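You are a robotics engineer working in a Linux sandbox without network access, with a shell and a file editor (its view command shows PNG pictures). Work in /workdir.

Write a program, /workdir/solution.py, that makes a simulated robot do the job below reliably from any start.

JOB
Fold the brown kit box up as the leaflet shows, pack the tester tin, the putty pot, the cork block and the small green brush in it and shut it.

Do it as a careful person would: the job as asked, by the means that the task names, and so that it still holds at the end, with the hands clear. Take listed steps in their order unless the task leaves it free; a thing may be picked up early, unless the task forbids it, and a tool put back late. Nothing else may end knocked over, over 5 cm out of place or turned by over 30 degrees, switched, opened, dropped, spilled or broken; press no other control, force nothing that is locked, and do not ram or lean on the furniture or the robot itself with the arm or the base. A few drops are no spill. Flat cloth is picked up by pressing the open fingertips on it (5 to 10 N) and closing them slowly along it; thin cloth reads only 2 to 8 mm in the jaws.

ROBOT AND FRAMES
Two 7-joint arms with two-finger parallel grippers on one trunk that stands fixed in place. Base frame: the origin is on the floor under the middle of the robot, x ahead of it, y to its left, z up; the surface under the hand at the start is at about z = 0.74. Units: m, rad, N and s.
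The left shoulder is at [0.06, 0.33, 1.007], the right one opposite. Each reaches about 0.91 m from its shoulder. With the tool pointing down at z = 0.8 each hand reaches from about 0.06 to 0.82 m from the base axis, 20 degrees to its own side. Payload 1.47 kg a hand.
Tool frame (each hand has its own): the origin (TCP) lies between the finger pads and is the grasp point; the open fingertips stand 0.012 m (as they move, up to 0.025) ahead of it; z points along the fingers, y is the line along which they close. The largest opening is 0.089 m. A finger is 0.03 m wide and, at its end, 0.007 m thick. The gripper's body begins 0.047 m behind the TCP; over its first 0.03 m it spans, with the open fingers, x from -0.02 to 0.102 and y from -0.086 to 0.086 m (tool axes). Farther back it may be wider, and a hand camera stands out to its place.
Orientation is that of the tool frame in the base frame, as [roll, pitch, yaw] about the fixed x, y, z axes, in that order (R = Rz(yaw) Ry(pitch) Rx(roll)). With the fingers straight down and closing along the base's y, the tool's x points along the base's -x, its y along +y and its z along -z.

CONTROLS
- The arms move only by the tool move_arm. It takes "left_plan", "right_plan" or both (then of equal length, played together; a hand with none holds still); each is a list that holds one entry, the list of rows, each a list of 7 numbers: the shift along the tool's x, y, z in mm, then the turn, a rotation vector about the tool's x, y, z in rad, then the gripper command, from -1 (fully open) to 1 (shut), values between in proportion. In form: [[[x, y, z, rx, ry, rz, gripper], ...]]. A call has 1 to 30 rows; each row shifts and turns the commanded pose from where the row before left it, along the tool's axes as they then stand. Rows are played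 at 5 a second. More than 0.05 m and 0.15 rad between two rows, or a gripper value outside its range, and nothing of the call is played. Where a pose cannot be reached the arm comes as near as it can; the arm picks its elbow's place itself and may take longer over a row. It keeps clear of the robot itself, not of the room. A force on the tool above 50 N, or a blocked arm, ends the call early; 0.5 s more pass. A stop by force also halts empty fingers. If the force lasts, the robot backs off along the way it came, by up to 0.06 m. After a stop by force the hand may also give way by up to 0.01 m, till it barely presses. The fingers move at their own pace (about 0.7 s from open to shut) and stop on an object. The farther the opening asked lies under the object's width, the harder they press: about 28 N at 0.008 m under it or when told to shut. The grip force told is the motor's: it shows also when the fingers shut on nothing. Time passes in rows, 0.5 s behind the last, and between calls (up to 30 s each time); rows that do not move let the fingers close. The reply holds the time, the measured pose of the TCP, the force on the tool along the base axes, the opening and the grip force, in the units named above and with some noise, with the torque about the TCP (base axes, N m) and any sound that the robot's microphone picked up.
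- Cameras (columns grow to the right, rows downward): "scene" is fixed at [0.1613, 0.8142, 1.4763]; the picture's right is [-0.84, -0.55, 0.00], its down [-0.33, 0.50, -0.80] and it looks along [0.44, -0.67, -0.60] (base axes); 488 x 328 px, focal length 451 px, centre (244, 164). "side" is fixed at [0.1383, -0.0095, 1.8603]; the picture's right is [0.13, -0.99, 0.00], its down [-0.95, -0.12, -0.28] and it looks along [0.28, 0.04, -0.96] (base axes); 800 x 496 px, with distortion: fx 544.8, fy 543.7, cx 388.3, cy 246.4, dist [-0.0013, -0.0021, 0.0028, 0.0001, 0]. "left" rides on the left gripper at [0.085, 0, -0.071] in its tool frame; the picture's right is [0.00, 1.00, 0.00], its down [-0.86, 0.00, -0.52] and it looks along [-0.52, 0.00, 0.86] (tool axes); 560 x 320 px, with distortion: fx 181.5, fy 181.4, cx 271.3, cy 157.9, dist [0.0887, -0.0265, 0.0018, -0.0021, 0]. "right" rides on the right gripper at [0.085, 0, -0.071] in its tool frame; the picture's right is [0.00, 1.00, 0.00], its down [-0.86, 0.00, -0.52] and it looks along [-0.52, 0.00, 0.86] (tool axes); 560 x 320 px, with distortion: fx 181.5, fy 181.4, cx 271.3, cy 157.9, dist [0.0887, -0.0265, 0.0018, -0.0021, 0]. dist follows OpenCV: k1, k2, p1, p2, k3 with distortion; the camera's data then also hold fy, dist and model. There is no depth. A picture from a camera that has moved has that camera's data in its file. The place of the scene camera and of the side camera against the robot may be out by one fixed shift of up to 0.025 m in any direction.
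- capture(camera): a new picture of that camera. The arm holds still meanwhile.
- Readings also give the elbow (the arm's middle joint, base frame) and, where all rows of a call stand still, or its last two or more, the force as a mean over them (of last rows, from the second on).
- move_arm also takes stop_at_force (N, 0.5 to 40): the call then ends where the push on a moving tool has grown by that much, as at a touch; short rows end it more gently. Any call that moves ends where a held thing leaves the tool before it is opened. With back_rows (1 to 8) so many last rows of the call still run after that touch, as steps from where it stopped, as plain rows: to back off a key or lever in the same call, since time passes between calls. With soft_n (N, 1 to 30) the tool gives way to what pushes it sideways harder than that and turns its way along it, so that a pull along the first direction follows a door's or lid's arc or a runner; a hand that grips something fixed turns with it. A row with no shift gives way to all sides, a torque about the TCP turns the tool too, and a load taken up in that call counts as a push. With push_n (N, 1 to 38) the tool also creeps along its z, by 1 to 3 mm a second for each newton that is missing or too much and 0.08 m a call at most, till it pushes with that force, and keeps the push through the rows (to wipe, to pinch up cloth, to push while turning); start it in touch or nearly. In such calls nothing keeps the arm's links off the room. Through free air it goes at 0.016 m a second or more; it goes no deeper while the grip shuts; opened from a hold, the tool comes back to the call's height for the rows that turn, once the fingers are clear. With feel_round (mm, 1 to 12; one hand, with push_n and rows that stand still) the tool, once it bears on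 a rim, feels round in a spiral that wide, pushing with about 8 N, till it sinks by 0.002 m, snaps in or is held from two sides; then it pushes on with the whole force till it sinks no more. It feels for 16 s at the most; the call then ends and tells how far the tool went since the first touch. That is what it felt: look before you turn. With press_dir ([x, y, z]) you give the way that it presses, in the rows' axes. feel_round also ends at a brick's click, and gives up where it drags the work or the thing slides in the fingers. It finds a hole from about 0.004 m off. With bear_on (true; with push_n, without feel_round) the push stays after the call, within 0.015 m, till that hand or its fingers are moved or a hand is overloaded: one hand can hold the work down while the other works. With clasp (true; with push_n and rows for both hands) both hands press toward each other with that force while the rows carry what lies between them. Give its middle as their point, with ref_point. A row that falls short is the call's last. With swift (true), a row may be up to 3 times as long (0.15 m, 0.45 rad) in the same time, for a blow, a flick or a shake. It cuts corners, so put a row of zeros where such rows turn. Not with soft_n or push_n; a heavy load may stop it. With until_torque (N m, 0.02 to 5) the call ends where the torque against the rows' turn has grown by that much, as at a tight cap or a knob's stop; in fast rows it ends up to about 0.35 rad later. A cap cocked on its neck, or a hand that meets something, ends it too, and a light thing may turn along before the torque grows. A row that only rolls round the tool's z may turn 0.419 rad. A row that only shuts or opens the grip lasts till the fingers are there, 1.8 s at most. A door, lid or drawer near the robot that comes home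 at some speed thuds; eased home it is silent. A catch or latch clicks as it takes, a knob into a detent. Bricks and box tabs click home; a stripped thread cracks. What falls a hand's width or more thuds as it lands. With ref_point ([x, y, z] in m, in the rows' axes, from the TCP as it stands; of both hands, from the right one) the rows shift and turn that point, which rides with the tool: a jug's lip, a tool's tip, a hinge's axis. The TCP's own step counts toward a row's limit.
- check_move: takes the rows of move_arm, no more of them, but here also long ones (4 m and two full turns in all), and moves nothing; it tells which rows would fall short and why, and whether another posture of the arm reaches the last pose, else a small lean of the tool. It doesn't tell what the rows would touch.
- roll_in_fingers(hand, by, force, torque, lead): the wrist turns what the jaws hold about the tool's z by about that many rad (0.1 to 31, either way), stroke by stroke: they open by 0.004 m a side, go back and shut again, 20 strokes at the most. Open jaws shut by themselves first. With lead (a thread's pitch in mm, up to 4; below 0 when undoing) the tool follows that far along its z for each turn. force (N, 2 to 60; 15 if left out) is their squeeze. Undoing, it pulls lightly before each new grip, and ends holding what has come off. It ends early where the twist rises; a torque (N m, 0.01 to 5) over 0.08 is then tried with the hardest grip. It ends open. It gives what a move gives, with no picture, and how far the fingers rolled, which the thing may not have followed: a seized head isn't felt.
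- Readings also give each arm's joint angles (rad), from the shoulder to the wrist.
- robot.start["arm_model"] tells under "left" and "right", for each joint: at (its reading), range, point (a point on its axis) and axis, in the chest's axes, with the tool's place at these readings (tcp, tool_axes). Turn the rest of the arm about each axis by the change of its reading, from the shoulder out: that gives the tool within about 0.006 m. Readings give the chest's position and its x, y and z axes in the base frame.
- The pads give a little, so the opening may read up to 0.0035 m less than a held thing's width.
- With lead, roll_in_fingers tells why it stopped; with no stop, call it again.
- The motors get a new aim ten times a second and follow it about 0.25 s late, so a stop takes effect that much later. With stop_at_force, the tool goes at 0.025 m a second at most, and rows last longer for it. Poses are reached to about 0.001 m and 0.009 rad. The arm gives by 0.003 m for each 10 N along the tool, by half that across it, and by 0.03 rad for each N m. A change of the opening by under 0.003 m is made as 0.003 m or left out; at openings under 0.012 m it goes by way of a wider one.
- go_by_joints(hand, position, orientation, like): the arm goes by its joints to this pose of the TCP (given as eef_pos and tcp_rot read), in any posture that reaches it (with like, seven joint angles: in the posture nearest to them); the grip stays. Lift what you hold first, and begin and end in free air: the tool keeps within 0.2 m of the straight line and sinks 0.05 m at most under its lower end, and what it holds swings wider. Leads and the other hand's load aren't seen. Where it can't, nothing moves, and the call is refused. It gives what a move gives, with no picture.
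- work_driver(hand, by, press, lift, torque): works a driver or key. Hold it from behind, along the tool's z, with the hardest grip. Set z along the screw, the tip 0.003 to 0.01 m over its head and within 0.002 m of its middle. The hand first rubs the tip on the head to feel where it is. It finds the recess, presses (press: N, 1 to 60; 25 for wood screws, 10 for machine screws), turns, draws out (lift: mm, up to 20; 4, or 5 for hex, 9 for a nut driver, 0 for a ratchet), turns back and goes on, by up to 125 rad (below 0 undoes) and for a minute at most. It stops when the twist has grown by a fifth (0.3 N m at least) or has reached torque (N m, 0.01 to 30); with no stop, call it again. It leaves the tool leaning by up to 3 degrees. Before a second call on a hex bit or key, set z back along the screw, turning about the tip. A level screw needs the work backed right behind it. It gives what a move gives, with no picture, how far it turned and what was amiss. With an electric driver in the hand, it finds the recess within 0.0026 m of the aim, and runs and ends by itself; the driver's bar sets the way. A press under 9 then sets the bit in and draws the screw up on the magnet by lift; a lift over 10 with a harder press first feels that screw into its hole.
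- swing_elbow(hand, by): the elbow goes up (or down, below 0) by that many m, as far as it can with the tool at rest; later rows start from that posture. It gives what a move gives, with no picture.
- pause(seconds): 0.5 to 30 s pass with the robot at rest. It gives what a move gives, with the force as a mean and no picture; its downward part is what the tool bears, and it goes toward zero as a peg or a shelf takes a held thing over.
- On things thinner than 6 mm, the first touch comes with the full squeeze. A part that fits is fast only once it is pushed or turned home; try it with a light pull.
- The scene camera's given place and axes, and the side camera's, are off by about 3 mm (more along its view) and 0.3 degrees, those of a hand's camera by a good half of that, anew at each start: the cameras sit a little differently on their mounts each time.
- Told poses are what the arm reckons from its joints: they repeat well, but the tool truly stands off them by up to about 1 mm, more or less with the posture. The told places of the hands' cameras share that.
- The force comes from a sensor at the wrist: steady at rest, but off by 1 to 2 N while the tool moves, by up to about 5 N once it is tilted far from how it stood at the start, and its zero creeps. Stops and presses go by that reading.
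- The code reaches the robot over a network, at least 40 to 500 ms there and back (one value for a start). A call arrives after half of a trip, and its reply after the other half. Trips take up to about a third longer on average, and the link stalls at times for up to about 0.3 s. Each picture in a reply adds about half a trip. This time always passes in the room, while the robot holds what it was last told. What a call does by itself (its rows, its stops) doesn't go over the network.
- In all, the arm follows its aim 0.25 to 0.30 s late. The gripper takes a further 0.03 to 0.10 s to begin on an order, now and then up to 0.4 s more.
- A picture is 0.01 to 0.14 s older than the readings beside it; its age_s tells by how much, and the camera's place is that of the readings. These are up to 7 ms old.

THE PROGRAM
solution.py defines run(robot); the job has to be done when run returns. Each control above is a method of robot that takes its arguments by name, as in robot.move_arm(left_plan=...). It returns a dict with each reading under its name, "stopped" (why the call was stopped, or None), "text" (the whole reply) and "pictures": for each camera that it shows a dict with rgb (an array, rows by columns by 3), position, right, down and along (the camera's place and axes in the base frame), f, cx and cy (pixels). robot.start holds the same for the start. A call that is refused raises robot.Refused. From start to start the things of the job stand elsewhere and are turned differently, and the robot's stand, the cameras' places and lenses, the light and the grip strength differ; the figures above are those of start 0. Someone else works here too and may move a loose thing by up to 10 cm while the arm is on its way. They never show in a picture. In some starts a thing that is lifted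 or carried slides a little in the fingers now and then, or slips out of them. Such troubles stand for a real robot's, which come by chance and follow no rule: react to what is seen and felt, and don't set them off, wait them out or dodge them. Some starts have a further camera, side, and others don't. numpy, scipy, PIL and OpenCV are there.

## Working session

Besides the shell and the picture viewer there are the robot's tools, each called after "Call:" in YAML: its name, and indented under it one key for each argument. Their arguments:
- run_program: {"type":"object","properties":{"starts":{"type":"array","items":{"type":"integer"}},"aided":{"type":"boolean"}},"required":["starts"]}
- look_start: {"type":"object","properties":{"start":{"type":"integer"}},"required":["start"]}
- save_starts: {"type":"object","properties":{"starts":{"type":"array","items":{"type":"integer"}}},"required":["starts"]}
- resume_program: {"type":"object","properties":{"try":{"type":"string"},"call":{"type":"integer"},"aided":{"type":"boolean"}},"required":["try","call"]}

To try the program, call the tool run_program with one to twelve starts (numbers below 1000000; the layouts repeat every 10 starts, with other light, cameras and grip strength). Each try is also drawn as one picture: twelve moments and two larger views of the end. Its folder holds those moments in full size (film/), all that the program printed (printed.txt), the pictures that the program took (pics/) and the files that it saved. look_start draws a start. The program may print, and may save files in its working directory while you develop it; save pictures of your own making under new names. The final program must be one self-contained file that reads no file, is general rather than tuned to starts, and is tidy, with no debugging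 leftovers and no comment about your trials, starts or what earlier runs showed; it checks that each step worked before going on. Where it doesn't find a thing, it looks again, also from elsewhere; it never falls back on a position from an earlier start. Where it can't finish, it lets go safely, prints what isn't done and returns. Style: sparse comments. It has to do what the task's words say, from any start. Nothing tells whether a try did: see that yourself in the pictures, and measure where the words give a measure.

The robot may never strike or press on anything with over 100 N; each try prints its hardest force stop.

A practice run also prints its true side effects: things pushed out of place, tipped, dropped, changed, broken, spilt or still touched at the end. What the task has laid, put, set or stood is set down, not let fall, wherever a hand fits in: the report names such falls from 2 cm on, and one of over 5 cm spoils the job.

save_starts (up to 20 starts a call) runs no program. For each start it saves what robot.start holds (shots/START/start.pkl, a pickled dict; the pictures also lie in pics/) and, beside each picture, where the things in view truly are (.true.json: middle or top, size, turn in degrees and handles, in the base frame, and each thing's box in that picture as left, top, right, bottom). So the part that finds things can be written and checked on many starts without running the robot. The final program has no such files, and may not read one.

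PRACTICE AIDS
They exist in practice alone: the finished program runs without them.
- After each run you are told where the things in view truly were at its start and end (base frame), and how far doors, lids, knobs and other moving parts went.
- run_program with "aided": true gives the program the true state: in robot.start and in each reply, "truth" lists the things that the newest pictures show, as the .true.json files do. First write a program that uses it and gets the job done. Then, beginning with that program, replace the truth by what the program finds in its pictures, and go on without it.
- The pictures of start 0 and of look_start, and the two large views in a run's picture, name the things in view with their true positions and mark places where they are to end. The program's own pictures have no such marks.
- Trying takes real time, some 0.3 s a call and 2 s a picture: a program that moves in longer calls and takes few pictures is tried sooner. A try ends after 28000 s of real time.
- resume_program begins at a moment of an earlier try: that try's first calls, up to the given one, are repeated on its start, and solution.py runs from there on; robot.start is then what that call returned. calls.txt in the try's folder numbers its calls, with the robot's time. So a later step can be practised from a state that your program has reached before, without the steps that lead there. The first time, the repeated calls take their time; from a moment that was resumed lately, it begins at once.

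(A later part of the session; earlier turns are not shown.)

```bash
cd /workdir && cat src/b_model.py src/c_see.py src/z_aid.py
```

```text
# The box. Panel: parent, a point of its crease, the way from the crease to its free end, its flat outline.

CARD = 2.8


def mirrored(half):
    return half + [(x, -y) for x, y in half[::-1]]


def box_panels():
    panels = {
        'floor': (None, None, None, mirrored([(-76.5, 106.5), (76.5, 106.5)])),
        'front wall': ('floor', (-76.5, 0), (-1, 0), mirrored([(-125.6, 107), (-76.5, 107)])),
        'wall top': ('front wall', (-125.6, 0), (-1, 0), mirrored([(-132.3, 105), (-125.6, 105)])),
        'inner wall': ('wall top', (-132.3, 0), (-1, 0), mirrored([(-180, 100.5), (-132.3, 103)])),
        'back wall': ('floor', (76.5, 0), (1, 0), mirrored([(76.5, 107), (125.5, 107)])),
        'lid': ('back wall', (125.5, 0), (1, 0), mirrored([(125.5, 102), (268.5, 102)])),
        'flap': ('lid', (268.5, 0), (1, 0), mirrored([(268.5, 96), (309, 86)])),
    }
    for h, s in SIGN.items():
        for name, parent, crease, out, outline in (
                ('side', 'floor', (0, 106.5), (0, 1), [(-73.2, 106.5), (-73.2, 155.5), (73.2, 155.5), (73.2, 106.5)]),
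                ('front ear', h + ' side', (-73.2, 0), (-1, 0),
                 [(-73.2, 109), (-131.7, 111), (-131.7, 143), (-120, 154.5), (-73.2, 154.5)]),
                ('back ear', h + ' side', (73.2, 0), (1, 0), [(73.2, 109), (128, 111), (128, 154), (73.2, 154.5)]),
                ('wing', 'lid', (0, 102), (0, 1),
                 [(133, 102), (142, 123), (158, 137), (178, 143.5), (246, 143.5), (262, 125), (262, 102)])):
            panels[f'{h} {name}'] = (parent, (crease[0], s * crease[1]), (out[0], s * out[1]),
                                     [(x, s * y) for x, y in outline])
    return panels


PANELS = box_panels()


def placements(angles):
    """Rotation and shift that take each panel from the flat sheet to where it is folded."""
    placed = {'floor': (np.eye(3), np.zeros(3))}
    for name, (parent, crease, out, _) in list(PANELS.items())[1:]:
        Q, c = rot(np.cross([*out, 0], UP), angles[name]), A([*crease, CARD / 2])
        R, t = placed[parent]
        placed[name] = (R @ Q, R @ (c - Q @ c) + t)
    return placed


def along_outline(corners, step):
    corners = A(corners, float)
    return np.vstack([a + np.outer(span(0, 1, step / max(norm(b - a), 1e-6)), b - a)
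                      for a, b in zip(corners, np.roll(corners, -1, 0))])


def box_points(angles):
    return np.vstack([np.insert(along_outline(PANELS[name][3], 12), 2, CARD / 2, 1) @ R.T + t
                      for name, (R, t) in placements(angles).items()])


# The things: length, width, height, the width and the place along it where it is gripped.

THINGS = {'tester tin': (54, 54, 23, 54, 0), 'putty pot': (49, 49, 22, 49, 0),
          'cork block': (69, 43, 20, 43, 0), 'small green brush': (126, 25, 16, 18, -14)}


def is_round(name):
    return THINGS[name][0] == THINGS[name][1]


def thing_outline(name, place):
    length, width, height = THINGS[name][:3]
    if is_round(name):
        outline = ray(np.arange(0, 360, 20)).T * width / 2
    else:
        outline = along_outline(mirrored([(-length / 2, width / 2), (length / 2, width / 2)]), 10)
    return place.world(np.insert(outline, 2, height, 1))


def gaps(poses, points, patch):
    """For each pose (x, y, yaw) of the box, how far the nearest point is from a patch (x0, x1, y0, y1) of it."""
    if not len(points):
        return np.full(len(poses), 1e3)
    dx, dy = points[:, 0] - poses[:, :1], points[:, 1] - poses[:, 1:2]
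    c, s = ray(poses[:, 2:])
    x, y = c * dx + s * dy, c * dy - s * dx
    beyond_x = np.maximum(patch[0] - x, x - patch[1])
    beyond_y = np.maximum(min(patch[2:]) - y, y - max(patch[2:]))
    outside = np.hypot(np.maximum(beyond_x, 0), np.maximum(beyond_y, 0))
    return (outside + np.minimum(np.maximum(beyond_x, beyond_y), 0)).min(1)


# Seeing

class View:
    """A hand camera's picture, with colour maps that tell the things from the table."""

    def __init__(self, picture, hands):
        self.origin = A(picture['position']) * 1000
        self.axes = A([picture['right'], picture['down'], picture['along']])
        self.focal = A([picture['f'], picture.get('fy', picture['f'])])
        self.centre = A([picture['cx'], picture['cy']])
        self.dist = A(picture.get('dist', np.zeros(5)), float)
        self.hands = hands
        rgb = cv2.GaussianBlur(np.float32(picture['rgb']), (0, 0), 0.8)
        level = np.median(rgb[..., 1])
        r, g, b = np.moveaxis(np.log(rgb + 0.12 * level), -1, 0)
        self.light, self.yellow, self.green, self.pale = (
            m - np.median(m) for m in (g, g - b - 0.4 * (r - g), g - r, b - r))

    def pixels(self, points):
        q = (points - self.origin) @ self.axes.T
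        x, y = np.moveaxis(q[..., :2] / np.maximum(q[..., 2:], 1), -1, 0)
        k1, k2, p1, p2, k3 = self.dist
        r2 = x * x + y * y
        k = np.where(r2 < 3.2, 1 + r2 * (k1 + r2 * (k2 + r2 * k3)), 1e3)
        return np.stack([x * k + 2 * p1 * x * y + p2 * (r2 + 2 * x * x),
                         y * k + 2 * p2 * x * y + p1 * (r2 + 2 * y * y)], -1) * self.focal + self.centre

    def sample(self, image, points):
        """The image's values where the points show; nan outside the picture."""
        uv = np.float32(self.pixels(points)).reshape(-1, points.shape[-2], 2)
        return cv2.remap(image, uv, None, cv2.INTER_LINEAR, borderValue=np.nan).reshape(points.shape[:-1])


def table_grid(xs, ys, z=0):
    return np.stack(np.meshgrid(xs, ys, [TABLE + z], indexing='ij'), -1)[:, :, 0]


def find_leaflet(views):
    """Points of the table that the leaflet stands on or hides."""
    grid = table_grid(np.arange(450, 900, 15), np.arange(-600, 601, 15))
    covered = np.zeros(grid.shape[:2], bool)
    for view in views:
        paper = np.uint8((view.pale > 0.18) & (view.light > 0.25))
        paper = cv2.morphologyEx(paper, cv2.MORPH_OPEN, np.ones((3, 3)))
        paper = cv2.morphologyEx(paper, cv2.MORPH_CLOSE, np.ones((5, 5)))
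        _, labels, stats, _ = cv2.connectedComponentsWithStats(paper)
        big = np.float32((stats[:, cv2.CC_STAT_AREA] > 1500)[labels] & (labels > 0))
        covered |= view.sample(big, grid) > 0.5
    covered = np.maximum.accumulate(covered)
    return grid[covered & ~ndimage.binary_erosion(covered)]

np.set_printoptions(precision=1, suppress=True, linewidth=200)
import sys, pickle, traceback
_LOG = open('log.txt', 'w')
def print(*a):
    _LOG.write(' '.join(str(x) for x in a) + '\n'); _LOG.flush()
TRUE = {'right lid wing': 'right wing', 'left lid wing': 'left wing', 'lid flap': 'flap'}
SEEN, SHOWN, CALLS, JOB = {}, {}, [0], []
def short(n): return ''.join(w[0] for w in n.split()) if ' ' in n else n
def absorb(reply):
    for t in reply.get('truth', []):
        n = t['name'].replace('brown kit box ', '')
        SEEN[TRUE.get(n, n)] = t
def true_frame(n):
    t = SEEN[n]
    return Frame(t['centre'][0] * 1000, t['centre'][1] * 1000, wrap(t['yaw'] + (90 if n == 'brown kit box' else 0)))
def note(tag, hands):
    J = JOB[0]; H, B = J.H, J.B or Frame(0, 0, 0)
    out = '#%d %.0f %s' % (CALLS[0], H.read['t'], tag)
    for h in hands:
        p, R = H.pose(h)
        q = H.read[h + '_joint angles']
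        out += ' %s%s F%s' % (h[0].upper(), np.round(B.local(p + R[:, 2] * tip_depth(H.width(h))), 1).tolist(), np.round(B.R.T @ H.force(h), 1).tolist())
        if H.width(h) > 1: out += ' w%.0f' % H.width(h)
        if max(abs(q[0]), abs(q[2]), abs(q[4]), abs(q[6])) > 2.95 or abs(q[1]) > 1.9 or q[3] < 0.5: out += ' q%s' % np.round(q, 1).tolist()
    for n, t in sorted(SEEN.items()):
        if 'now' in t and abs(t['now'] - SHOWN.get(n, 0)) > 1.5:
            SHOWN[n] = t['now']
            out += ' %s=%.0f' % (short(n), t['now'])
    if 'brown kit box' in SEEN and J.B:
        F = true_frame('brown kit box')
        if F.distance(B) > 2.5: out += ' box(%.0f,%.0f,%.0f)' % (*B.local(F.o)[:2], F.yaw - B.yaw)
    extra = [l[:150] for l in H.reply['text'].split('\n') if not l.startswith(('t:', 'left_', 'right_', 'left joints', 'right joints', 'chest', 'stopped', 'stops so far'))]
    print(out.replace(', ', ','), *extra, (H.reply['stopped'] or '')[:90])
_confirm = Hands.confirm
def confirm(self, moved):
    f = sys._getframe(2)
    if f.f_code.co_name == 'move': f = f.f_back
    note(f.f_code.co_name, [h for h in HANDS if h in moved])
    _confirm(self, moved)
Hands.confirm = confirm

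class Tape:
    def __init__(s, robot):
        s.robot, s.Refused, s.items, s.old, s.start = robot, robot.Refused, [], [], robot.start
        if RESUME:
            start, old = pickle.load(open('/workdir/runs/%s/tape.pkl' % RESUME[0], 'rb'))[:2]
            absorb(start)
            s.start = dict(start)
            for _, _, reply in old[:RESUME[1]]:
                absorb(reply); s.start.update(reply)
            s.first = [View(r['pictures'][k['camera']], []) for n, k, r in old[:6] if n == 'capture'][:2]
        absorb(s.start)
    def __getattr__(s, name):
        def call(**kw):
            reply = getattr(s.robot, name)(**kw)
            s.items.append((name, kw, reply))
            CALLS[0] = len(s.items)
            absorb(reply)
            return reply
        return call
    def save(s):
        pickle.dump((dict(s.start), [(a, b, dict(c)) for a, b, c in s.items], LOOKS), open('tape.pkl', 'wb'))

LOOKS = []
class Aided(Job):
    def truth(self, panels=()):
        self.B = true_frame('brown kit box')
        for n in panels:
            if n in SEEN: self.angles[n] = SEEN[n]['now']
        for n in THINGS:
            if n in SEEN: self.things[n] = true_frame(n)
    def survey(self):
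        self.leaflet = find_leaflet([self.H.look(h) for h in HANDS])
        self.truth()
        note('survey', HANDS)
    def locate(self, panels=(), thing=None):
        before = (self.B.pose.copy(), dict(self.angles), {n: p.pose.copy() for n, p in self.things.items()})
        for h in HANDS: self.H.look(h)
        self.truth(panels)
        LOOKS.append((CALLS[0], list(panels), thing, before, {n: dict(t) for n, t in SEEN.items()}))
        print('  look', np.round(self.B.pose), {short(n): round(self.angles[n]) for n in panels}, *([thing, self.B.local(self.things[thing].o)[:2], wrap(self.things[thing].yaw - self.B.yaw), SEEN[thing]['tilt']] if thing else []))
    def step(self, what, *a, **k):
        print('==', what)
        Job.step(self, what, *a, **dict(k, tries=min(TRIES, k.get('tries', 3))))
TRIES = 3
def run(robot):
    T = Tape(robot)
    try:
        JOB.append(Aided(T))
        J = JOB[0]
        if RESUME:
            J.truth(PANELS); J.leaflet = find_leaflet(T.first); J.tin_hand = 'left'
            exec(RESUME[2])
        else:
            J.run()
        print('DONE')
    except Unfinished as e:
        print('UNFINISHED', e)
    except BaseException:
        print(traceback.format_exc())
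    T.save()
```

```bash
cd /workdir && cat src/d_job.py
```

```text
class Crease:
    """Poses of the fingertips' leading edge in the plane across a crease: u outward from it, z up."""

    def __init__(self, foot, out, R):
        self.foot, self.out, self.R = foot, out, R

    def at(self, u, z):
        return touch(self.foot + self.out * u + UP * z, self.R, self.out)

    def arc(self, angle, radius, below=0):
        """At the rim of a panel of this radius, or that far below the rim."""
        return self.at(*(A([0, CARD / 2]) + radius * ray(angle) + CARD / 2 * ray(angle - 90)
                         - below * ray(max(angle, 90))))

    def load(self, angle, squeeze, turning):
        u, z = turning * ray(angle + 90) - squeeze * ray(angle)
        return self.out * u + UP * z

    def settle(self, tcp, radius):
        """Shifts the crease so that the hand, where it stands, is at the rim of the flat panel."""
        off = tcp - self.at(radius, 0)[0]
        self.foot = self.foot + self.out * (off @ self.out) + UP * off[2]


class Job:
    HOVER = 115

    def __init__(self, robot):
        self.H = Hands(robot)
        self.B = None
        self.angles = dict.fromkeys(PANELS, 0.0)
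        self.things = {}
        self.leaflet = np.zeros((0, 3))
        self.free = 'right'
        self.stances = {h: (180,) for h in HANDS}

    # Getting about

    def upright(self, h, turn, x, y, lean=0):
        """Fingers down, turned against the box as nearly as the wrist allows, leaning to the hand's own side."""
        turn = np.clip(turn + SIGN[h] * self.B.yaw, *turn_range(h, self.B.p(x, y)))
        return rot(self.B.d(-SIGN[h], 0), lean) @ facing(h, turn)

    def aside(self, h, y, opening=0):
        """Out of the other hand's way, with a good view of the box."""
        return tip(self.B.p(50, SIGN[h] * y, 170), self.upright(h, 170, 50, SIGN[h] * y), opening)

    def travel(self, goals):
        H, ways = self.H, {}
        for h, goal in goals.items():
            ways[h] = H.rise(h, min(self.HOVER, goal[0][2] - TABLE - 24))
            via = A([420, self.B.o[1] + SIGN[h] * 175, TABLE + 175])
            ways[h] += H.swing(h, (ways[h][-1][0], H.aim[h][1]), goal, via)
        H.move(ways, swift=True)

    def go_home(self, stances):
        """The joints drift as the hands go about; this brings them back to postures with room to move."""
        self.stances = stances
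        self.travel({h: home(h, stance[0], 0) for h, stance in stances.items()})
        for h, stance in stances.items():
            self.H.take_posture(h, *stance)

    def hover(self, goals, panels=()):
        """Brings the hands over their work and looks; follows the box if it has moved."""
        for _ in range(4):
            before = self.B
            self.travel(goals())
            self.locate(panels)
            if before.distance(self.B) < 20:
                return
        raise Hitch('the box keeps moving')

    def step(self, what, look, done, work, tries=3):
        """Looks, and works until a look shows that it is done."""
        upset = False
        for n in range(tries + 1):
            try:
                if upset:
                    self.go_home(self.stances)
                upset = False
                look()
                if done():
                    return
                if n < tries:
                    work()
            except Hitch as hitch:
                print(f'{what}: {hitch}')
                self.back_off()
                upset = True
        raise Unfinished(what)

    def back_off(self):
        H = self.H
        for h in HANDS:
            try:
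                if H.width(h) > 1.5:
                    H.move({h: [(*H.pose(h), min(OPEN, H.width(h) + 20)), STAY, STAY]}, slipping=True)
                H.move({h: H.rise(h, self.HOVER)})
            except Hitch:
                pass

    def clutter(self, but=None):
        return np.vstack([np.zeros((0, 3))] + [thing_outline(n, p) for n, p in self.things.items() if n != but])

    def room(self, poses, patch, margin=25):
        return np.minimum(gaps(poses, self.clutter(), patch), gaps(poses, self.leaflet, patch) - margin)

    def standing_leaflet(self):
        return np.vstack([self.leaflet + z * A([0.3, 0, 1]) for z in range(20, 261, 30)])

    def clear_turn(self, h, x, y):
        """The camera ahead, or turned inward as far as the leaflet demands."""
        for turn in (180, 165, 150):
            pose = tip(self.B.p(x, y), self.upright(h, turn, x, y))
            if np.min(hand_gap(pose, self.standing_leaflet()), initial=99) > 25:
                return turn
        return 135

    def finger_room(self, poses, h, rim, places):
        """Room for a finger beside the rim, at each of these places along it."""
        return A([self.room(poses, (x - 19, x + 19, SIGN[h] * rim, SIGN[h] * (rim + 28)), 40) for x in places])

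    def finger_place(self, h, rim, places):
        room = self.finger_room(self.B.pose[None], h, rim, places)[:, 0]
        return places[np.argmax(np.minimum(room, 10))]

    # Folding

    def holder(self, h, x, y, turn=180, lean=25, height=0):
        """The hand that holds the card down, at a height over its spot."""
        R = self.upright(h, turn, x, SIGN[h] * y, lean)
        return tip(self.B.p(x, SIGN[h] * y, CARD) - R[:, 2] * height / cosd(lean), R)

    def hold_down(self, h, spot, force, brace=(0, 0)):
        loads = (-UP * force / 2, -UP * force, self.B.d(*brace) - UP * force)
        return ([self.holder(h, *spot, height=z) for z in (50, 15, 4)]
                + [self.H.pressing(h, self.holder(h, *spot), f) for f in loads])

    def meet_rim(self, h, C, radius, holding):
        """Slides a finger over the table against the rim of a flat panel."""
        H = self.H

        def on_table(u, push=0):
            return H.pressing(h, C.at(radius + u, 0 if down else 0.6), -C.out * push - down * UP)

        down = 4
        H.move({h: [C.at(radius + 10, z) for z in (55, 15, 4)] + [on_table(8), STAY], **holding})
        # Beyond the table's edge the finger has to stay above the top.
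        down = 3 if H.pose(h)[0][2] > C.at(0, -1.2)[0][2] else 0
        H.move({h: [on_table(7), on_table(3), on_table(0, 2), on_table(0, 7), STAY]})
        for more in (-2.5, -5, -7.5):
            if H.force(h) @ C.out > 3.5:
                break
            H.move({h: [on_table(more, 7), STAY]})
        expect(H.force(h) @ C.out > 2.5 and H.pose(h)[0][2] < C.at(0, 2.5)[0][2], 'the rim was not felt')
        C.settle(H.pose(h)[0], radius)

    def bend(self, h, name, C, radius, over, seconds, holding):
        """Lifts a panel's rim by friction, gets under it and bends it so far that it springs back to its place."""
        H = self.H

        def lift(t):
            load = C.load(t, np.interp(t, [0, 5, 42], [11, 16, 16]), np.interp(t, [0, 3, 20], [0.3, 1, 3.8]))
            return H.pressing(h, C.arc(t, radius), load)

        def push(t):
            load = C.load(t, np.interp(t, [20, 45, 85], [7.5, 6.5, 0]), np.interp(t, [18, 35, 100], [1.2, 4, 3.2]))
            return H.pressing(h, C.arc(t, radius, 8), load)

        start = self.angles[name] - 8
        if start < 12:
            self.meet_rim(h, C, radius, holding)
            H.move({h: [lift(t) for t in (0, 0, 2, 5, 9, 15, 23, 32, 42)]})
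            expect(H.force(h) @ C.out > 2.5, 'the rim slipped')
            ways, start = [C.arc(30, radius), C.arc(20, radius + 5), C.arc(18, radius + 5, 8)], 18
        else:
            outside = C.arc(start, radius + 6, 8)
            H.move({h: [(outside[0] + UP * 50, *outside[1:]), outside], **holding})
            ways = []
        angles = [t for t in (19, 24, 32, 44, 58) if t > start] + list(span(58, over, 15))
        H.move({h: ways + [C.arc(start, radius + 1, 8)] + [push(t) for t in angles if t > start]})
        if seconds:
            H.wait(seconds)
        H.move({h: [C.arc(t, radius, 8) for t in span(over, 0.55 * over, 18)] + [C.arc(0.48 * over, radius + 14)]})

    def fold_panel(self, h, name, crease, spot, radius, over, seconds, least):
        """crease() gives the place on the crease where the finger works; spot() is the holder's."""
        o, out = OTHER[h], A(PANELS[name][2])

        def across():
            rim = A(crease()) + (radius + 16) * out
            turn = 270 if out[0] else self.clear_turn(h, *rim)
            return Crease(self.B.p(*crease()), self.B.d(*out), self.upright(h, turn, *rim))

        def goals():
            return {h: across().at(radius + 10, self.HOVER), o: self.holder(o, *spot(), height=self.HOVER)}

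        def work():
            more = 8 if self.angles[name] > 0.8 * least else 0
            holding = {o: self.hold_down(o, spot(), 30, 7 * out)}
            self.bend(h, name, across(), radius, min(over + more, 166), seconds and seconds + more, holding)
            self.angles[name] = least + 6

        self.step(f'folding the {name}', lambda: self.hover(goals, [name]), lambda: self.angles[name] > least, work)

    def fold_side(self, h):
        def x():
            return self.finger_place(h, 156, (0, 15, -15, 30, -30, 45, -45))

        self.fold_panel(h, h + ' side', lambda: (x(), SIGN[h] * 106.5), lambda: (x(), 25),
                        radius=49, over=157, seconds=11, least=79)

    def fold_wing(self, h):
        def x():
            return self.finger_place(h, 144, (200, 212, 190, 224, 234))

        self.fold_panel(h, h + ' wing', lambda: (x(), SIGN[h] * 102), lambda: (x() - 5, 22),
                        radius=41.5, over=160, seconds=2, least=82)

    def fold_flap(self, h):
        self.fold_panel(h, 'flap', lambda: (268.5, SIGN[h] * 12), lambda: (178, 22, 205, 22),
                        radius=40.5, over=108, seconds=0, least=40)

    def fold_ears(self, h):
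        s, o, spot = SIGN[h], OTHER[h], (30, 22)
        ears = {1: h + ' back ear', -1: h + ' front ear'}
        turn = self.clear_turn(h, 115, s * 142)

        def beside(x, y, z=28):
            return tip(self.B.p(x, s * y, z), self.upright(h, turn, 0, s * 130))

        def on_ear(end, t, gap=0):
            along, normal = A([end * cosd(t), -s * sind(t)]), A([end * sind(t), s * cosd(t)])
            point = A([end * 73.2, s * 109]) + 44 * along + (CARD / 2 + gap) * normal
            return touch(self.B.p(*point, 20), beside(0, 0)[1], self.B.d(*normal))

        def goals():
            return {h: beside(20, 142, self.HOVER), o: self.holder(o, *spot, height=self.HOVER)}

        def work():
            self.H.move({h: [beside(20, 142, z) for z in (75, 45, 28)], o: self.hold_down(o, spot, 22)})
            for end, name in ears.items():
                if self.angles[name] < 72:
                    self.H.move({h: [beside(end * 112, 142)]
                                 + [on_ear(end, t) for t in (0, 15, 35, 55, 75, 90, 105, 125, 145, 165)]})
                    self.H.wait(1.5)
                    self.H.move({h: [on_ear(end, t) for t in (145, 125, 105)] + [on_ear(end, 86, 6), beside(end * 100, 142)]})
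                    self.angles[name] = 88
            self.H.move({h: [beside(-45, y) for y in (142, 122, 113, 113, 138)]})

        self.step(f'folding the {h} ears', lambda: self.hover(goals, [h + ' side', *ears.values()]),
                  lambda: min(self.angles[n] for n in ears.values()) > 72, work)

    def astride(self, h, x, y, z, opening):
        """The fingers on both sides of the front wall."""
        R = self.upright(h, 270, x, SIGN[h] * y, 15)
        return tip(self.B.p(x, SIGN[h] * (y + 0.27 * (z - 20)), z), R, opening)

    def fold_front(self, h):
        H, s, o, spot = self.H, SIGN[h], OTHER[h], (32, 22)
        walls = ('front wall', 'wall top', 'inner wall')
        presses = []
        H.heard = ''

        def across(x):
            return Crease(self.B.p(x, s * 20), self.B.d(-1, 0), self.upright(h, 270, -190, s * 20))

        def rolled():
            return sum(self.angles[n] for n in walls) > 245

        def goals():
            x = -129 if self.angles['front wall'] < 15 else -76.5
            return {h: across(x).at(61, self.HOVER), o: self.holder(o, *spot, height=self.HOVER)}

        def work():
            holding = {o: self.hold_down(o, spot, 30, (-11, 0))}
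            C = across(-76.5)
            if self.angles['front wall'] < 15:
                self.lift_front(h, across(-129), holding)
                self.raise_front(h, C)
            elif not rolled():
                H.move({h: [C.at(75, 100), C.at(75, 62)], **holding})
                H.move({h: [C.at(*k) for k in ((45, 62), (28, 62), (10, 63), (-8, 63), (-22, 60))]})
            if not rolled():
                self.roll_front(h, C)
            self.lock_front(h, C.R)
            presses.append(h)
            self.angles.update(dict.fromkeys(walls, 90.0))

        self.step('rolling the front wall into its slots', lambda: self.hover(goals, walls),
                  lambda: rolled() and ('click' in H.heard or len(presses) > 1), work, tries=5)

    def lift_front(self, h, C, holding):
        H = self.H
        self.meet_rim(h, C, 51, holding)
        loads = {t: C.load(t, np.interp(t, [0, 8, 40, 65], [12, 18, 18, 14]), np.interp(t, [0, 3, 30], [0.5, 1.5, 5.3]))
                 for t in (0, 0.5, 2, 5, 9, 15, 22, 30, 40, 50, 62)}
        H.move({h: [H.pressing(h, C.arc(t, 51), load) for t, load in loads.items()]})
        expect(H.force(h) @ C.out > 2.5, 'the rim slipped')
        H.move({h: [C.arc(50, 48), C.arc(36, 51), C.arc(28, 62), C.at(62, 20), C.at(60, 5)]})

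    def on_inner(self, h, C, wall, top, inner, force=0, below=12):
        """The fingertip near the inner wall's end; it bears with its other edge once that end points down."""
        total = wall + top + inner
        u, z = (A([0, CARD / 2]) + 49.1 * ray(wall) + 6.7 * ray(wall + top) + 47.7 * ray(total)
                + CARD / 2 * ray(total - 90) - below * ray(max(total, 90)))
        thickness = abs(C.out @ C.R) @ A([30, 12, 0])
        u -= thickness * np.clip((total - 172) / 30, 0, 1)
        return self.H.pressing(h, C.at(u, max(z, 3)), C.load(total, 0, force))

    def raise_front(self, h, C):
        self.H.move({h: [self.on_inner(h, C, *k) for k in (
            (0, 7, 5), (0, 14, 11), (4, 22, 16), (10, 30, 20), (20, 36, 22), (32, 38, 22), (45, 38, 20),
            (57, 36, 20, 3), (69, 36, 20, 3), (80, 36, 20, 3), (88, 40, 20, 3))]})
        expect(self.H.force(h) @ C.out > 1.2, 'the wall did not come up')

    def roll_front(self, h, C):
        H = self.H
        H.move({h: [self.on_inner(h, C, 89, *k, below=10) for k in ((52, 20, 6), (68, 21, 6), (82, 22, 7))]})
        expect(norm(H.force(h)) < 16, 'the ears are in the way')
        H.move({h: [self.on_inner(h, C, 89, 90, inner, 7, below=10) for inner in (28, 38, 48)]})

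    def lock_front(self, h, R):
        """The other hand pinches the two walls together, then this one presses the tabs home."""
        H, B, s, o = self.H, self.B, SIGN[h], OTHER[h]

        def pinch(x, z, opening):
            return self.astride(o, x, 68, z, opening)

        def on_top(z):
            return tip(B.p(-72, s * 20, z), R)

        halfway = tip(B.p(0, -s * 110, 110), self.upright(o, 225, 0, -s * 110, 20))
        H.move({o: H.rise(o, 55) + [halfway, pinch(-61, 100, 72)]}, swift=True)
        H.move({o: [pinch(-61, z, 72) for z in (60, 26, 26, 13)] + [pinch(-61, 10, 50), STAY, STAY]})
        H.move({o: [pinch(-64, 10, 37), pinch(-67, 10, 24), STAY]})
        H.move({o: [pinch(-68.5, 10, 0), pinch(-71.5, 10, 0), STAY]})
        for _ in range(12):
            if H.width(o) > 12:
                H.wait(1.5)
        expect(5 < H.width(o) < 15, 'the two walls did not come together')
        H.move({o: [pinch(-73, 10, 0), STAY], h: H.rise(h, 72) + [on_top(66)]})
        H.move({o: [pinch(-73, 10, 16), STAY]})
        for force in (8, 28):
            H.move({h: [H.pressing(h, on_top(52), -UP * force), STAY]}, slipping=True)
        H.move({h: [on_top(53), on_top(70)], o: [STAY, pinch(-73, 10, 26), STAY, pinch(-73, 70, 26)]}, slipping=True)

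    # Sliding the box to where the arms can work on it

    def candidates(self, xs, patches):
        """Places for the box, and a cost for getting there past the things on the table."""
        x0, y0, yaw0 = self.B.pose
        turns = np.linspace(yaw0, SIGN[self.free] * 2, 7)
        grid = np.meshgrid(xs, y0 + np.arange(-150, 151, 10), turns)
        poses = np.column_stack([g.ravel() for g in grid])
        cost = 0.15 * abs(poses[:, 1] - SIGN[self.free] * 40) + 2 * abs(poses[:, 2] - turns[-1])
        for patch in patches:
            enough = min(12, self.room(self.B.pose[None], patch)[0])
            for k in (0.2, 0.4, 0.6, 0.8, 1):
                cost += 20 * np.maximum(0, enough - self.room(self.B.pose + k * (poses - self.B.pose), patch))
        return poses, cost

    def place_for_lid(self):
        poses, cost = self.candidates(np.arange(340, 451, 10), [(-78, 130, -110, 110), (130, 309, -144, 144)])
        s = SIGN[self.free]
        rim = poses[:, :2] + 325 * ray(poses[:, 2]).T
        cost += 5 * np.maximum(0, norm(rim - A([60, s * 318])) - 685) + 1.5 * abs(poses[:, 0] - 395)
        for h in HANDS:
            cost += 10 * np.maximum(0, 10 - self.finger_room(poses, h, 144, (190, 212, 234)).max(0))
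        return Frame(*poses[np.argmin(cost)])

    def place_for_packing(self):
        poses, cost = self.candidates(np.arange(440, 491, 10), [(-78, 300, -112, 112)])
        cost += abs(poses[:, 0] - 467) + np.maximum(0, 50 - self.room(poses, (-78, 260, -110, 110)))
        return Frame(*poses[np.argmin(cost)])

    def slide(self, choose):
        H = self.H
        h = 'right' if self.B.yaw > 0 else 'left'
        o = OTHER[h]
        goal = []

        def goals():
            return {h: self.astride(h, -73.2, 55, self.HOVER, 34), o: self.aside(o, 130)}

        def work():
            B = self.B
            goal[:] = [choose()]
            H.move({h: [self.astride(h, -73.2, 55, z, 34) for z in (75, 50, 22)] + [(None, None, 0), STAY, STAY]})
            expect(5 < H.width(h) < 15, 'the wall is not between the fingers')
            frames = [Frame(*(B.pose + k * k * (3 - 2 * k) * (goal[0].pose - B.pose))) for k in span(0, 1, 0.125)]
            ways = {k: [(F.world(B.local(H.aim[k][0])), F.R @ B.R.T @ H.aim[k][1], None) for F in frames] for k in HANDS}
            ways[h] += [STAY, (None, None, 30), STAY, STAY]
            H.move(ways)
            self.B = goal[0]

        self.step('sliding the box', lambda: self.hover(goals), lambda: goal and self.B.distance(goal[0]) < 20, work)

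    # Raising the back wall and shutting the lid

    def raise_back(self, h):
        """Pinches the flap and carries it round the back wall's crease."""
        H, s, o, spot = self.H, SIGN[h], OTHER[h], (-25, 25, 10, 22)

        def on_flap(wall, lid, opening, away=0, z=21, pull=0):
            total = wall + lid
            x, z0 = A([76.5, CARD / 2]) + 49 * ray(wall) + (142.5 + pull) * ray(total)
            R = self.upright(h, 90, 268, s * 15, 50)
            Q = rot(self.B.d(0, -1), 0.55 * total)
            return tip(self.B.p(x, s * 15, z0) + Q @ (UP * (z - CARD / 2) - R[:, 2] * away), Q @ R, opening)

        def goals():
            above = self.aside(h, 170) if self.angles['back wall'] > 15 else on_flap(0, 0, 74, 140)
            return {h: above, o: self.holder(o, *spot, height=self.HOVER)}

        def work():
            rest = self.angles['back wall'], self.angles['lid']
            H.move({h: [on_flap(*rest, 74, away, 16) for away in (100, 60, 20, 0, 0, 0)], o: self.hold_down(o, spot, 24)})
            H.move({h: [on_flap(*rest, opening, 0, z) for opening, z in ((55, 19), (35, 21), (15, 21), (0, 21), (0, 21))]})
            walls = [t for t in (1, 4, 10, *range(18, 91, 8)) if t > rest[0]]
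            H.move({h: [on_flap(t, min(8, 0.7 * t), 0, pull=2.5) for t in walls]})
            H.wait(2)
            H.move({h: [on_flap(t, 3, 0, pull=1) for t in (84, 76, 68, 60, 52, 44)]})
            H.move({h: [on_flap(42, 2, 50, away) for away in (0, 0, 0, 35, 70)], o: H.rise(o, 75)})
            self.angles.update({'back wall': 39.0, 'lid': 2.0})

        self.step('raising the back wall', lambda: self.hover(goals, ['back wall']),
                  lambda: self.angles['back wall'] > 28, work)

    def on_wall_top(self, h, z):
        B, s = self.B, SIGN[h]
        R = rot(B.d(-s, 0), 15) @ rot(B.d(0, -1), 25) @ self.upright(h, 0, -84, s * 25)
        return tip(B.p(-84, s * 25, z - CARD), R)

    def shut(self, h):
        s, o = SIGN[h], OTHER[h]

        def goals():
            x = 60 if self.angles['lid'] > 80 else 150
            return {h: tip(self.B.p(x, s * 190, 150), self.upright(h, 180, x, s * 190, 20)), o: self.on_wall_top(o, 130)}

        def work():
            self.swing_lid(h)
            self.tuck_flap(h)
            self.angles.update({'back wall': 89.0, 'lid': 91.0, 'flap': 87.0})
            self.H.wait(4)

        self.step('shutting the lid', lambda: self.hover(goals, ['back wall', 'lid']),
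                  lambda: self.angles['back wall'] > 80 and self.angles['back wall'] + self.angles['lid'] > 174, work)

    def swing_lid(self, h):
        """One hand holds the front wall down, this one pushes the lid over from behind."""
        H, B, s, o = self.H, self.B, SIGN[h], OTHER[h]
        C = Crease(B.p(76.5, s * 40), B.d(1, 0), self.upright(h, 180, 150, s * 40, 20))

        def on_lid(wall, lid, below, force=0, gap=0):
            total = wall + lid
            u, z = (A([gap, CARD / 2]) + 49 * ray(wall) + 144.4 * ray(total) + CARD / 2 * ray(total - 90)
                    - below * ray(max(total, 90)))
            return H.pressing(h, C.at(u, z), C.load(total, 0, force))

        start = min(32, self.angles['back wall'] - 6)
        behind = on_lid(start, 0, 54, gap=30)[0]
        H.move({o: [self.on_wall_top(o, z) for z in (95, 64, 55)]
                + [H.pressing(o, self.on_wall_top(o, 51.5), -force * UP) for force in (10, 20)],
                h: [(behind + B.d(0, s * 150, 70), C.R, 0)]})
        expect(H.force(o)[2] > 10, 'the front wall was not felt')
        H.move({h: [(behind + B.d(0, s * 90, 20), C.R, 0), (behind, C.R, 0)]})
        ways = [on_lid(*k) for k in ((start, 0, 54), (38, 0, 51), (46, 2, 46), (54, 6, 40), (64, 9, 33), (74, 10, 26), (84, 10, 20))]
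        H.move({h: ways + [on_lid(90, t, 22 + t / 3, 2) for t in (12, 20, 30, 38)]})
        expect(norm(H.force(h)) < 12, 'the lid is caught')
        H.move({h: [on_lid(90, t, 22 + t / 3, 2) for t in (46, 52, 58)]})
        expect(norm(H.force(h)) < 12, 'the wings are caught')

    def tuck_flap(self, h):
        """This hand backs the box up and eases the lid down while the other bends the flap in behind the front wall."""
        H, B, s, o = self.H, self.B, SIGN[h], OTHER[h]
        front = Crease(B.p(76.5, -s * 15), B.d(-1, 0), H.aim[o][1])

        def on_flap(total, flap, force=0, gap=0):
            n = ray(total + flap + 90)
            x, z = A([0, 50.4]) + 143 * ray(total) + 21 * ray(total + flap) - (3 + gap) * n
            return H.pressing(o, front.at(-x, z), B.d(force * n[0], 0, force * n[1]))

        def straddle(total, back=0, up=0):
            """One finger is behind the back wall, the other on the lid."""
            R = rot(B.d(0, 1), 193 - total) @ self.upright(h, 270, 40, s * 20)
            return tip(B.p(77.9 + back, s * 20, 32 + up) + 43 * B.d(cosd(total - 13), 0, sind(total - 13)), R, 86)

        def on_top(z):
            return touch(B.p(-50, -s * 15, z), front.R, UP)

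        H.move({o: H.rise(o, 0) + [front.at(185, 75), front.at(185, 125), front.at(170, 145), on_flap(148, 53, gap=18),
                                   STAY, on_flap(148, 53, gap=5), on_flap(151, 56, 1), on_flap(153, 60, 2)]})
        H.move({h: [(H.aim[h][0] + B.d(30, 0, 35), None, None), straddle(154, 22, 50), STAY]}, swift=True)
        H.move({h: [straddle(154, *k) for k in ((20, 22), (10, 10), (3, 3), (0, 0))]}, slipping=True)
        for stages in (((154, 72, 3.5), (156, 85, 5), (158, 96, 6), (160, 104, 6.5)), ((164, 102, 6), (167.5, 100, 6))):
            H.move({o: [on_flap(*k) for k in stages],
                    h: [H.pressing(h, straddle(k[0] + 1), B.d(-k[2], 0, -4)) for k in stages]}, slipping=True)
        H.move({h: [H.pressing(h, straddle(172), B.d(-2, 0, -5))]}, slipping=True)
        H.move({o: [front.at(150, 66), front.at(160, 75), front.at(155, 100), on_top(88)]}, slipping=True)
        H.move({o: [on_top(z) for z in (72, 62, 55, 51, 49.5)], h: [straddle(172)]}, slipping=True)
        H.wait(4)
        H.move({h: [straddle(172, *k) for k in ((4, 2), (12, 10), (20, 70))]}, slipping=True)
        H.move({o: H.rise(o, 100)})

    # Packing

    def spot(self, name):
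        """Where a thing is to lie in the box, and the hand's turn that puts it there."""
        s = SIGN[self.tin_hand]
        return {'tester tin': (-6, s * 64, 90), 'putty pot': (-6, -s * 66, 90),
                'cork block': (-17, -s * 2, 180), 'small green brush': (47, 0, 90)}[name]

    def packed(self, name):
        x, y, _ = self.B.local(thing_outline(name, self.things[name])).T
        return x.min() > -61 and x.max() < 72 and abs(y).max() < 98

    def grasp(self, h, name):
        """The grip on a thing that keeps the hand best clear of everything else."""
        _, _, height, width, along = THINGS[name]
        place = self.things[name]
        point = place.p(along, 0, max(2.5, height - 14) + (CARD if self.packed(name) else 0))
        low, high = turn_range(h, point)
        if is_round(name):
            turns = np.arange(low + 20, 240, 15)
        else:
            turns = (SIGN[h] * place.yaw - low) % 180 + low + A([0, 180])
            turns = turns[turns < high]
        obstacles = np.vstack([self.clutter(name), self.B.world(box_points(self.angles)), self.standing_leaflet()])
        grips = []
        for turn in turns:
            for spare in (26, 17):
                grip = (*tip(point, facing(h, turn), width)[:2], width + spare)
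                crowding = np.maximum(0, 12 - np.sort(hand_gap(grip, obstacles))[:5]).sum()
                grips.append((crowding + 0.04 * abs(turn - 120) - 0.2 * spare, grip))
        return min(grips, key=lambda g: g[0])[1]

    def pack(self, name):
        H, width = self.H, THINGS[name][3]
        chosen = {}

        def look():
            for _ in range(4):
                before = self.things[name]
                y = self.B.local(before.o)[1]
                h = chosen['hand'] if chosen and abs(y) < 110 else 'left' if y > 0 else 'right'
                p, R, w = H.aim[h] if chosen.get('laid') else self.grasp(h, name)
                self.travel({h: (A([p[0], p[1], TABLE + 135]), R, OPEN), OTHER[h]: self.aside(OTHER[h], 230, OPEN)})
                chosen.update(hand=h, laid=False)
                self.locate(thing=name)
                if norm(before.o - self.things[name].o) < 25:
                    return
            raise Hitch('it keeps moving')

        def work():
            h = chosen['hand']
            chosen['set_down'] = False
            p, R, w = self.grasp(h, name)
            H.move({h: H.swing(h, H.aim[h], (p + 75 * UP, R, w)) + [(p + 30 * UP, R, w), (p, R, w)]})
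            H.move({h: [(p, R, width + 8), (p, R, width - 7), STAY, STAY]})
            expect(self.holds(h, name), 'the grip missed')
            self.carry(h, name, p)
            chosen.update(laid=True, set_down=True)

        self.step(f'packing the {name}', look, lambda: chosen.get('set_down') and self.packed(name), work, tries=6)

    def holds(self, h, name):
        return abs(self.H.width(h) - THINGS[name][3] + 1) < 5 and self.H.read[h + '_grip_force'] > 5

    def carry(self, h, name, start):
        H, B = self.H, self.B
        x, y, turn = self.spot(name)
        R = self.upright(h, turn, x, y)
        held = H.aim[h][1].T @ (start - self.things[name].o)
        low = B.p(x, y, 0 if self.packed(name) else CARD) + R @ held + 0.3 * UP
        up = (start + 68 * UP, H.aim[h][1], None)
        H.move({h: [(start + 20 * UP, None, None), up]})
        expect(self.holds(h, name), 'it slipped out')
        beside = (B.p(min(x, 0), SIGN[h] * 170, up[0][2] - TABLE), R, None)
        H.move({h: H.swing(h, up, beside) + [(low + 66 * UP, R, None)]})
        expect(self.holds(h, name), 'it slipped out')
        H.move({h: [(low + z * UP, R, None) for z in (40, 15, 4, 0)] + [STAY]})
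        H.move({h: [(None, None, H.width(h) + 11), STAY, STAY, (low + 30 * UP, R, None), (low + 70 * UP, R, None)]})
        self.things[name] = Frame(*B.p(x, y)[:2], self.things[name].yaw + heading(R[:, 0]) - heading(up[1][:, 0]))

    def run(self):
        for h in HANDS:
            self.H.take_posture(h, *self.stances[h])
        self.survey()
        first = 'left' if self.B.yaw > 0 else 'right'
        second, free, other = OTHER[first], self.free, OTHER[self.free]
        self.fold_side(first)
        self.fold_side(second)
        self.fold_ears(second)
        self.fold_ears(first)
        self.go_home({first: (240,), second: (180,)})
        self.fold_front(first)
        self.slide(self.place_for_lid)
        self.go_home({free: (240,), other: (200,)})
        self.fold_flap(free)
        self.fold_wing(free)
        self.fold_wing(other)
        self.slide(self.place_for_packing)
        self.go_home({free: (90, ELBOW_WIDE), other: (20, ELBOW_WIDE)})
        self.raise_back(free)
        self.go_home({h: (120,) for h in HANDS})
        self.tin_hand = 'left' if self.B.local(self.things['tester tin'].o)[1] > 0 else 'right'
        for name in THINGS:
            self.pack(name)
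        self.go_home({free: (180,), other: (10, ELBOW_OUT)})
        self.shut(free)
```

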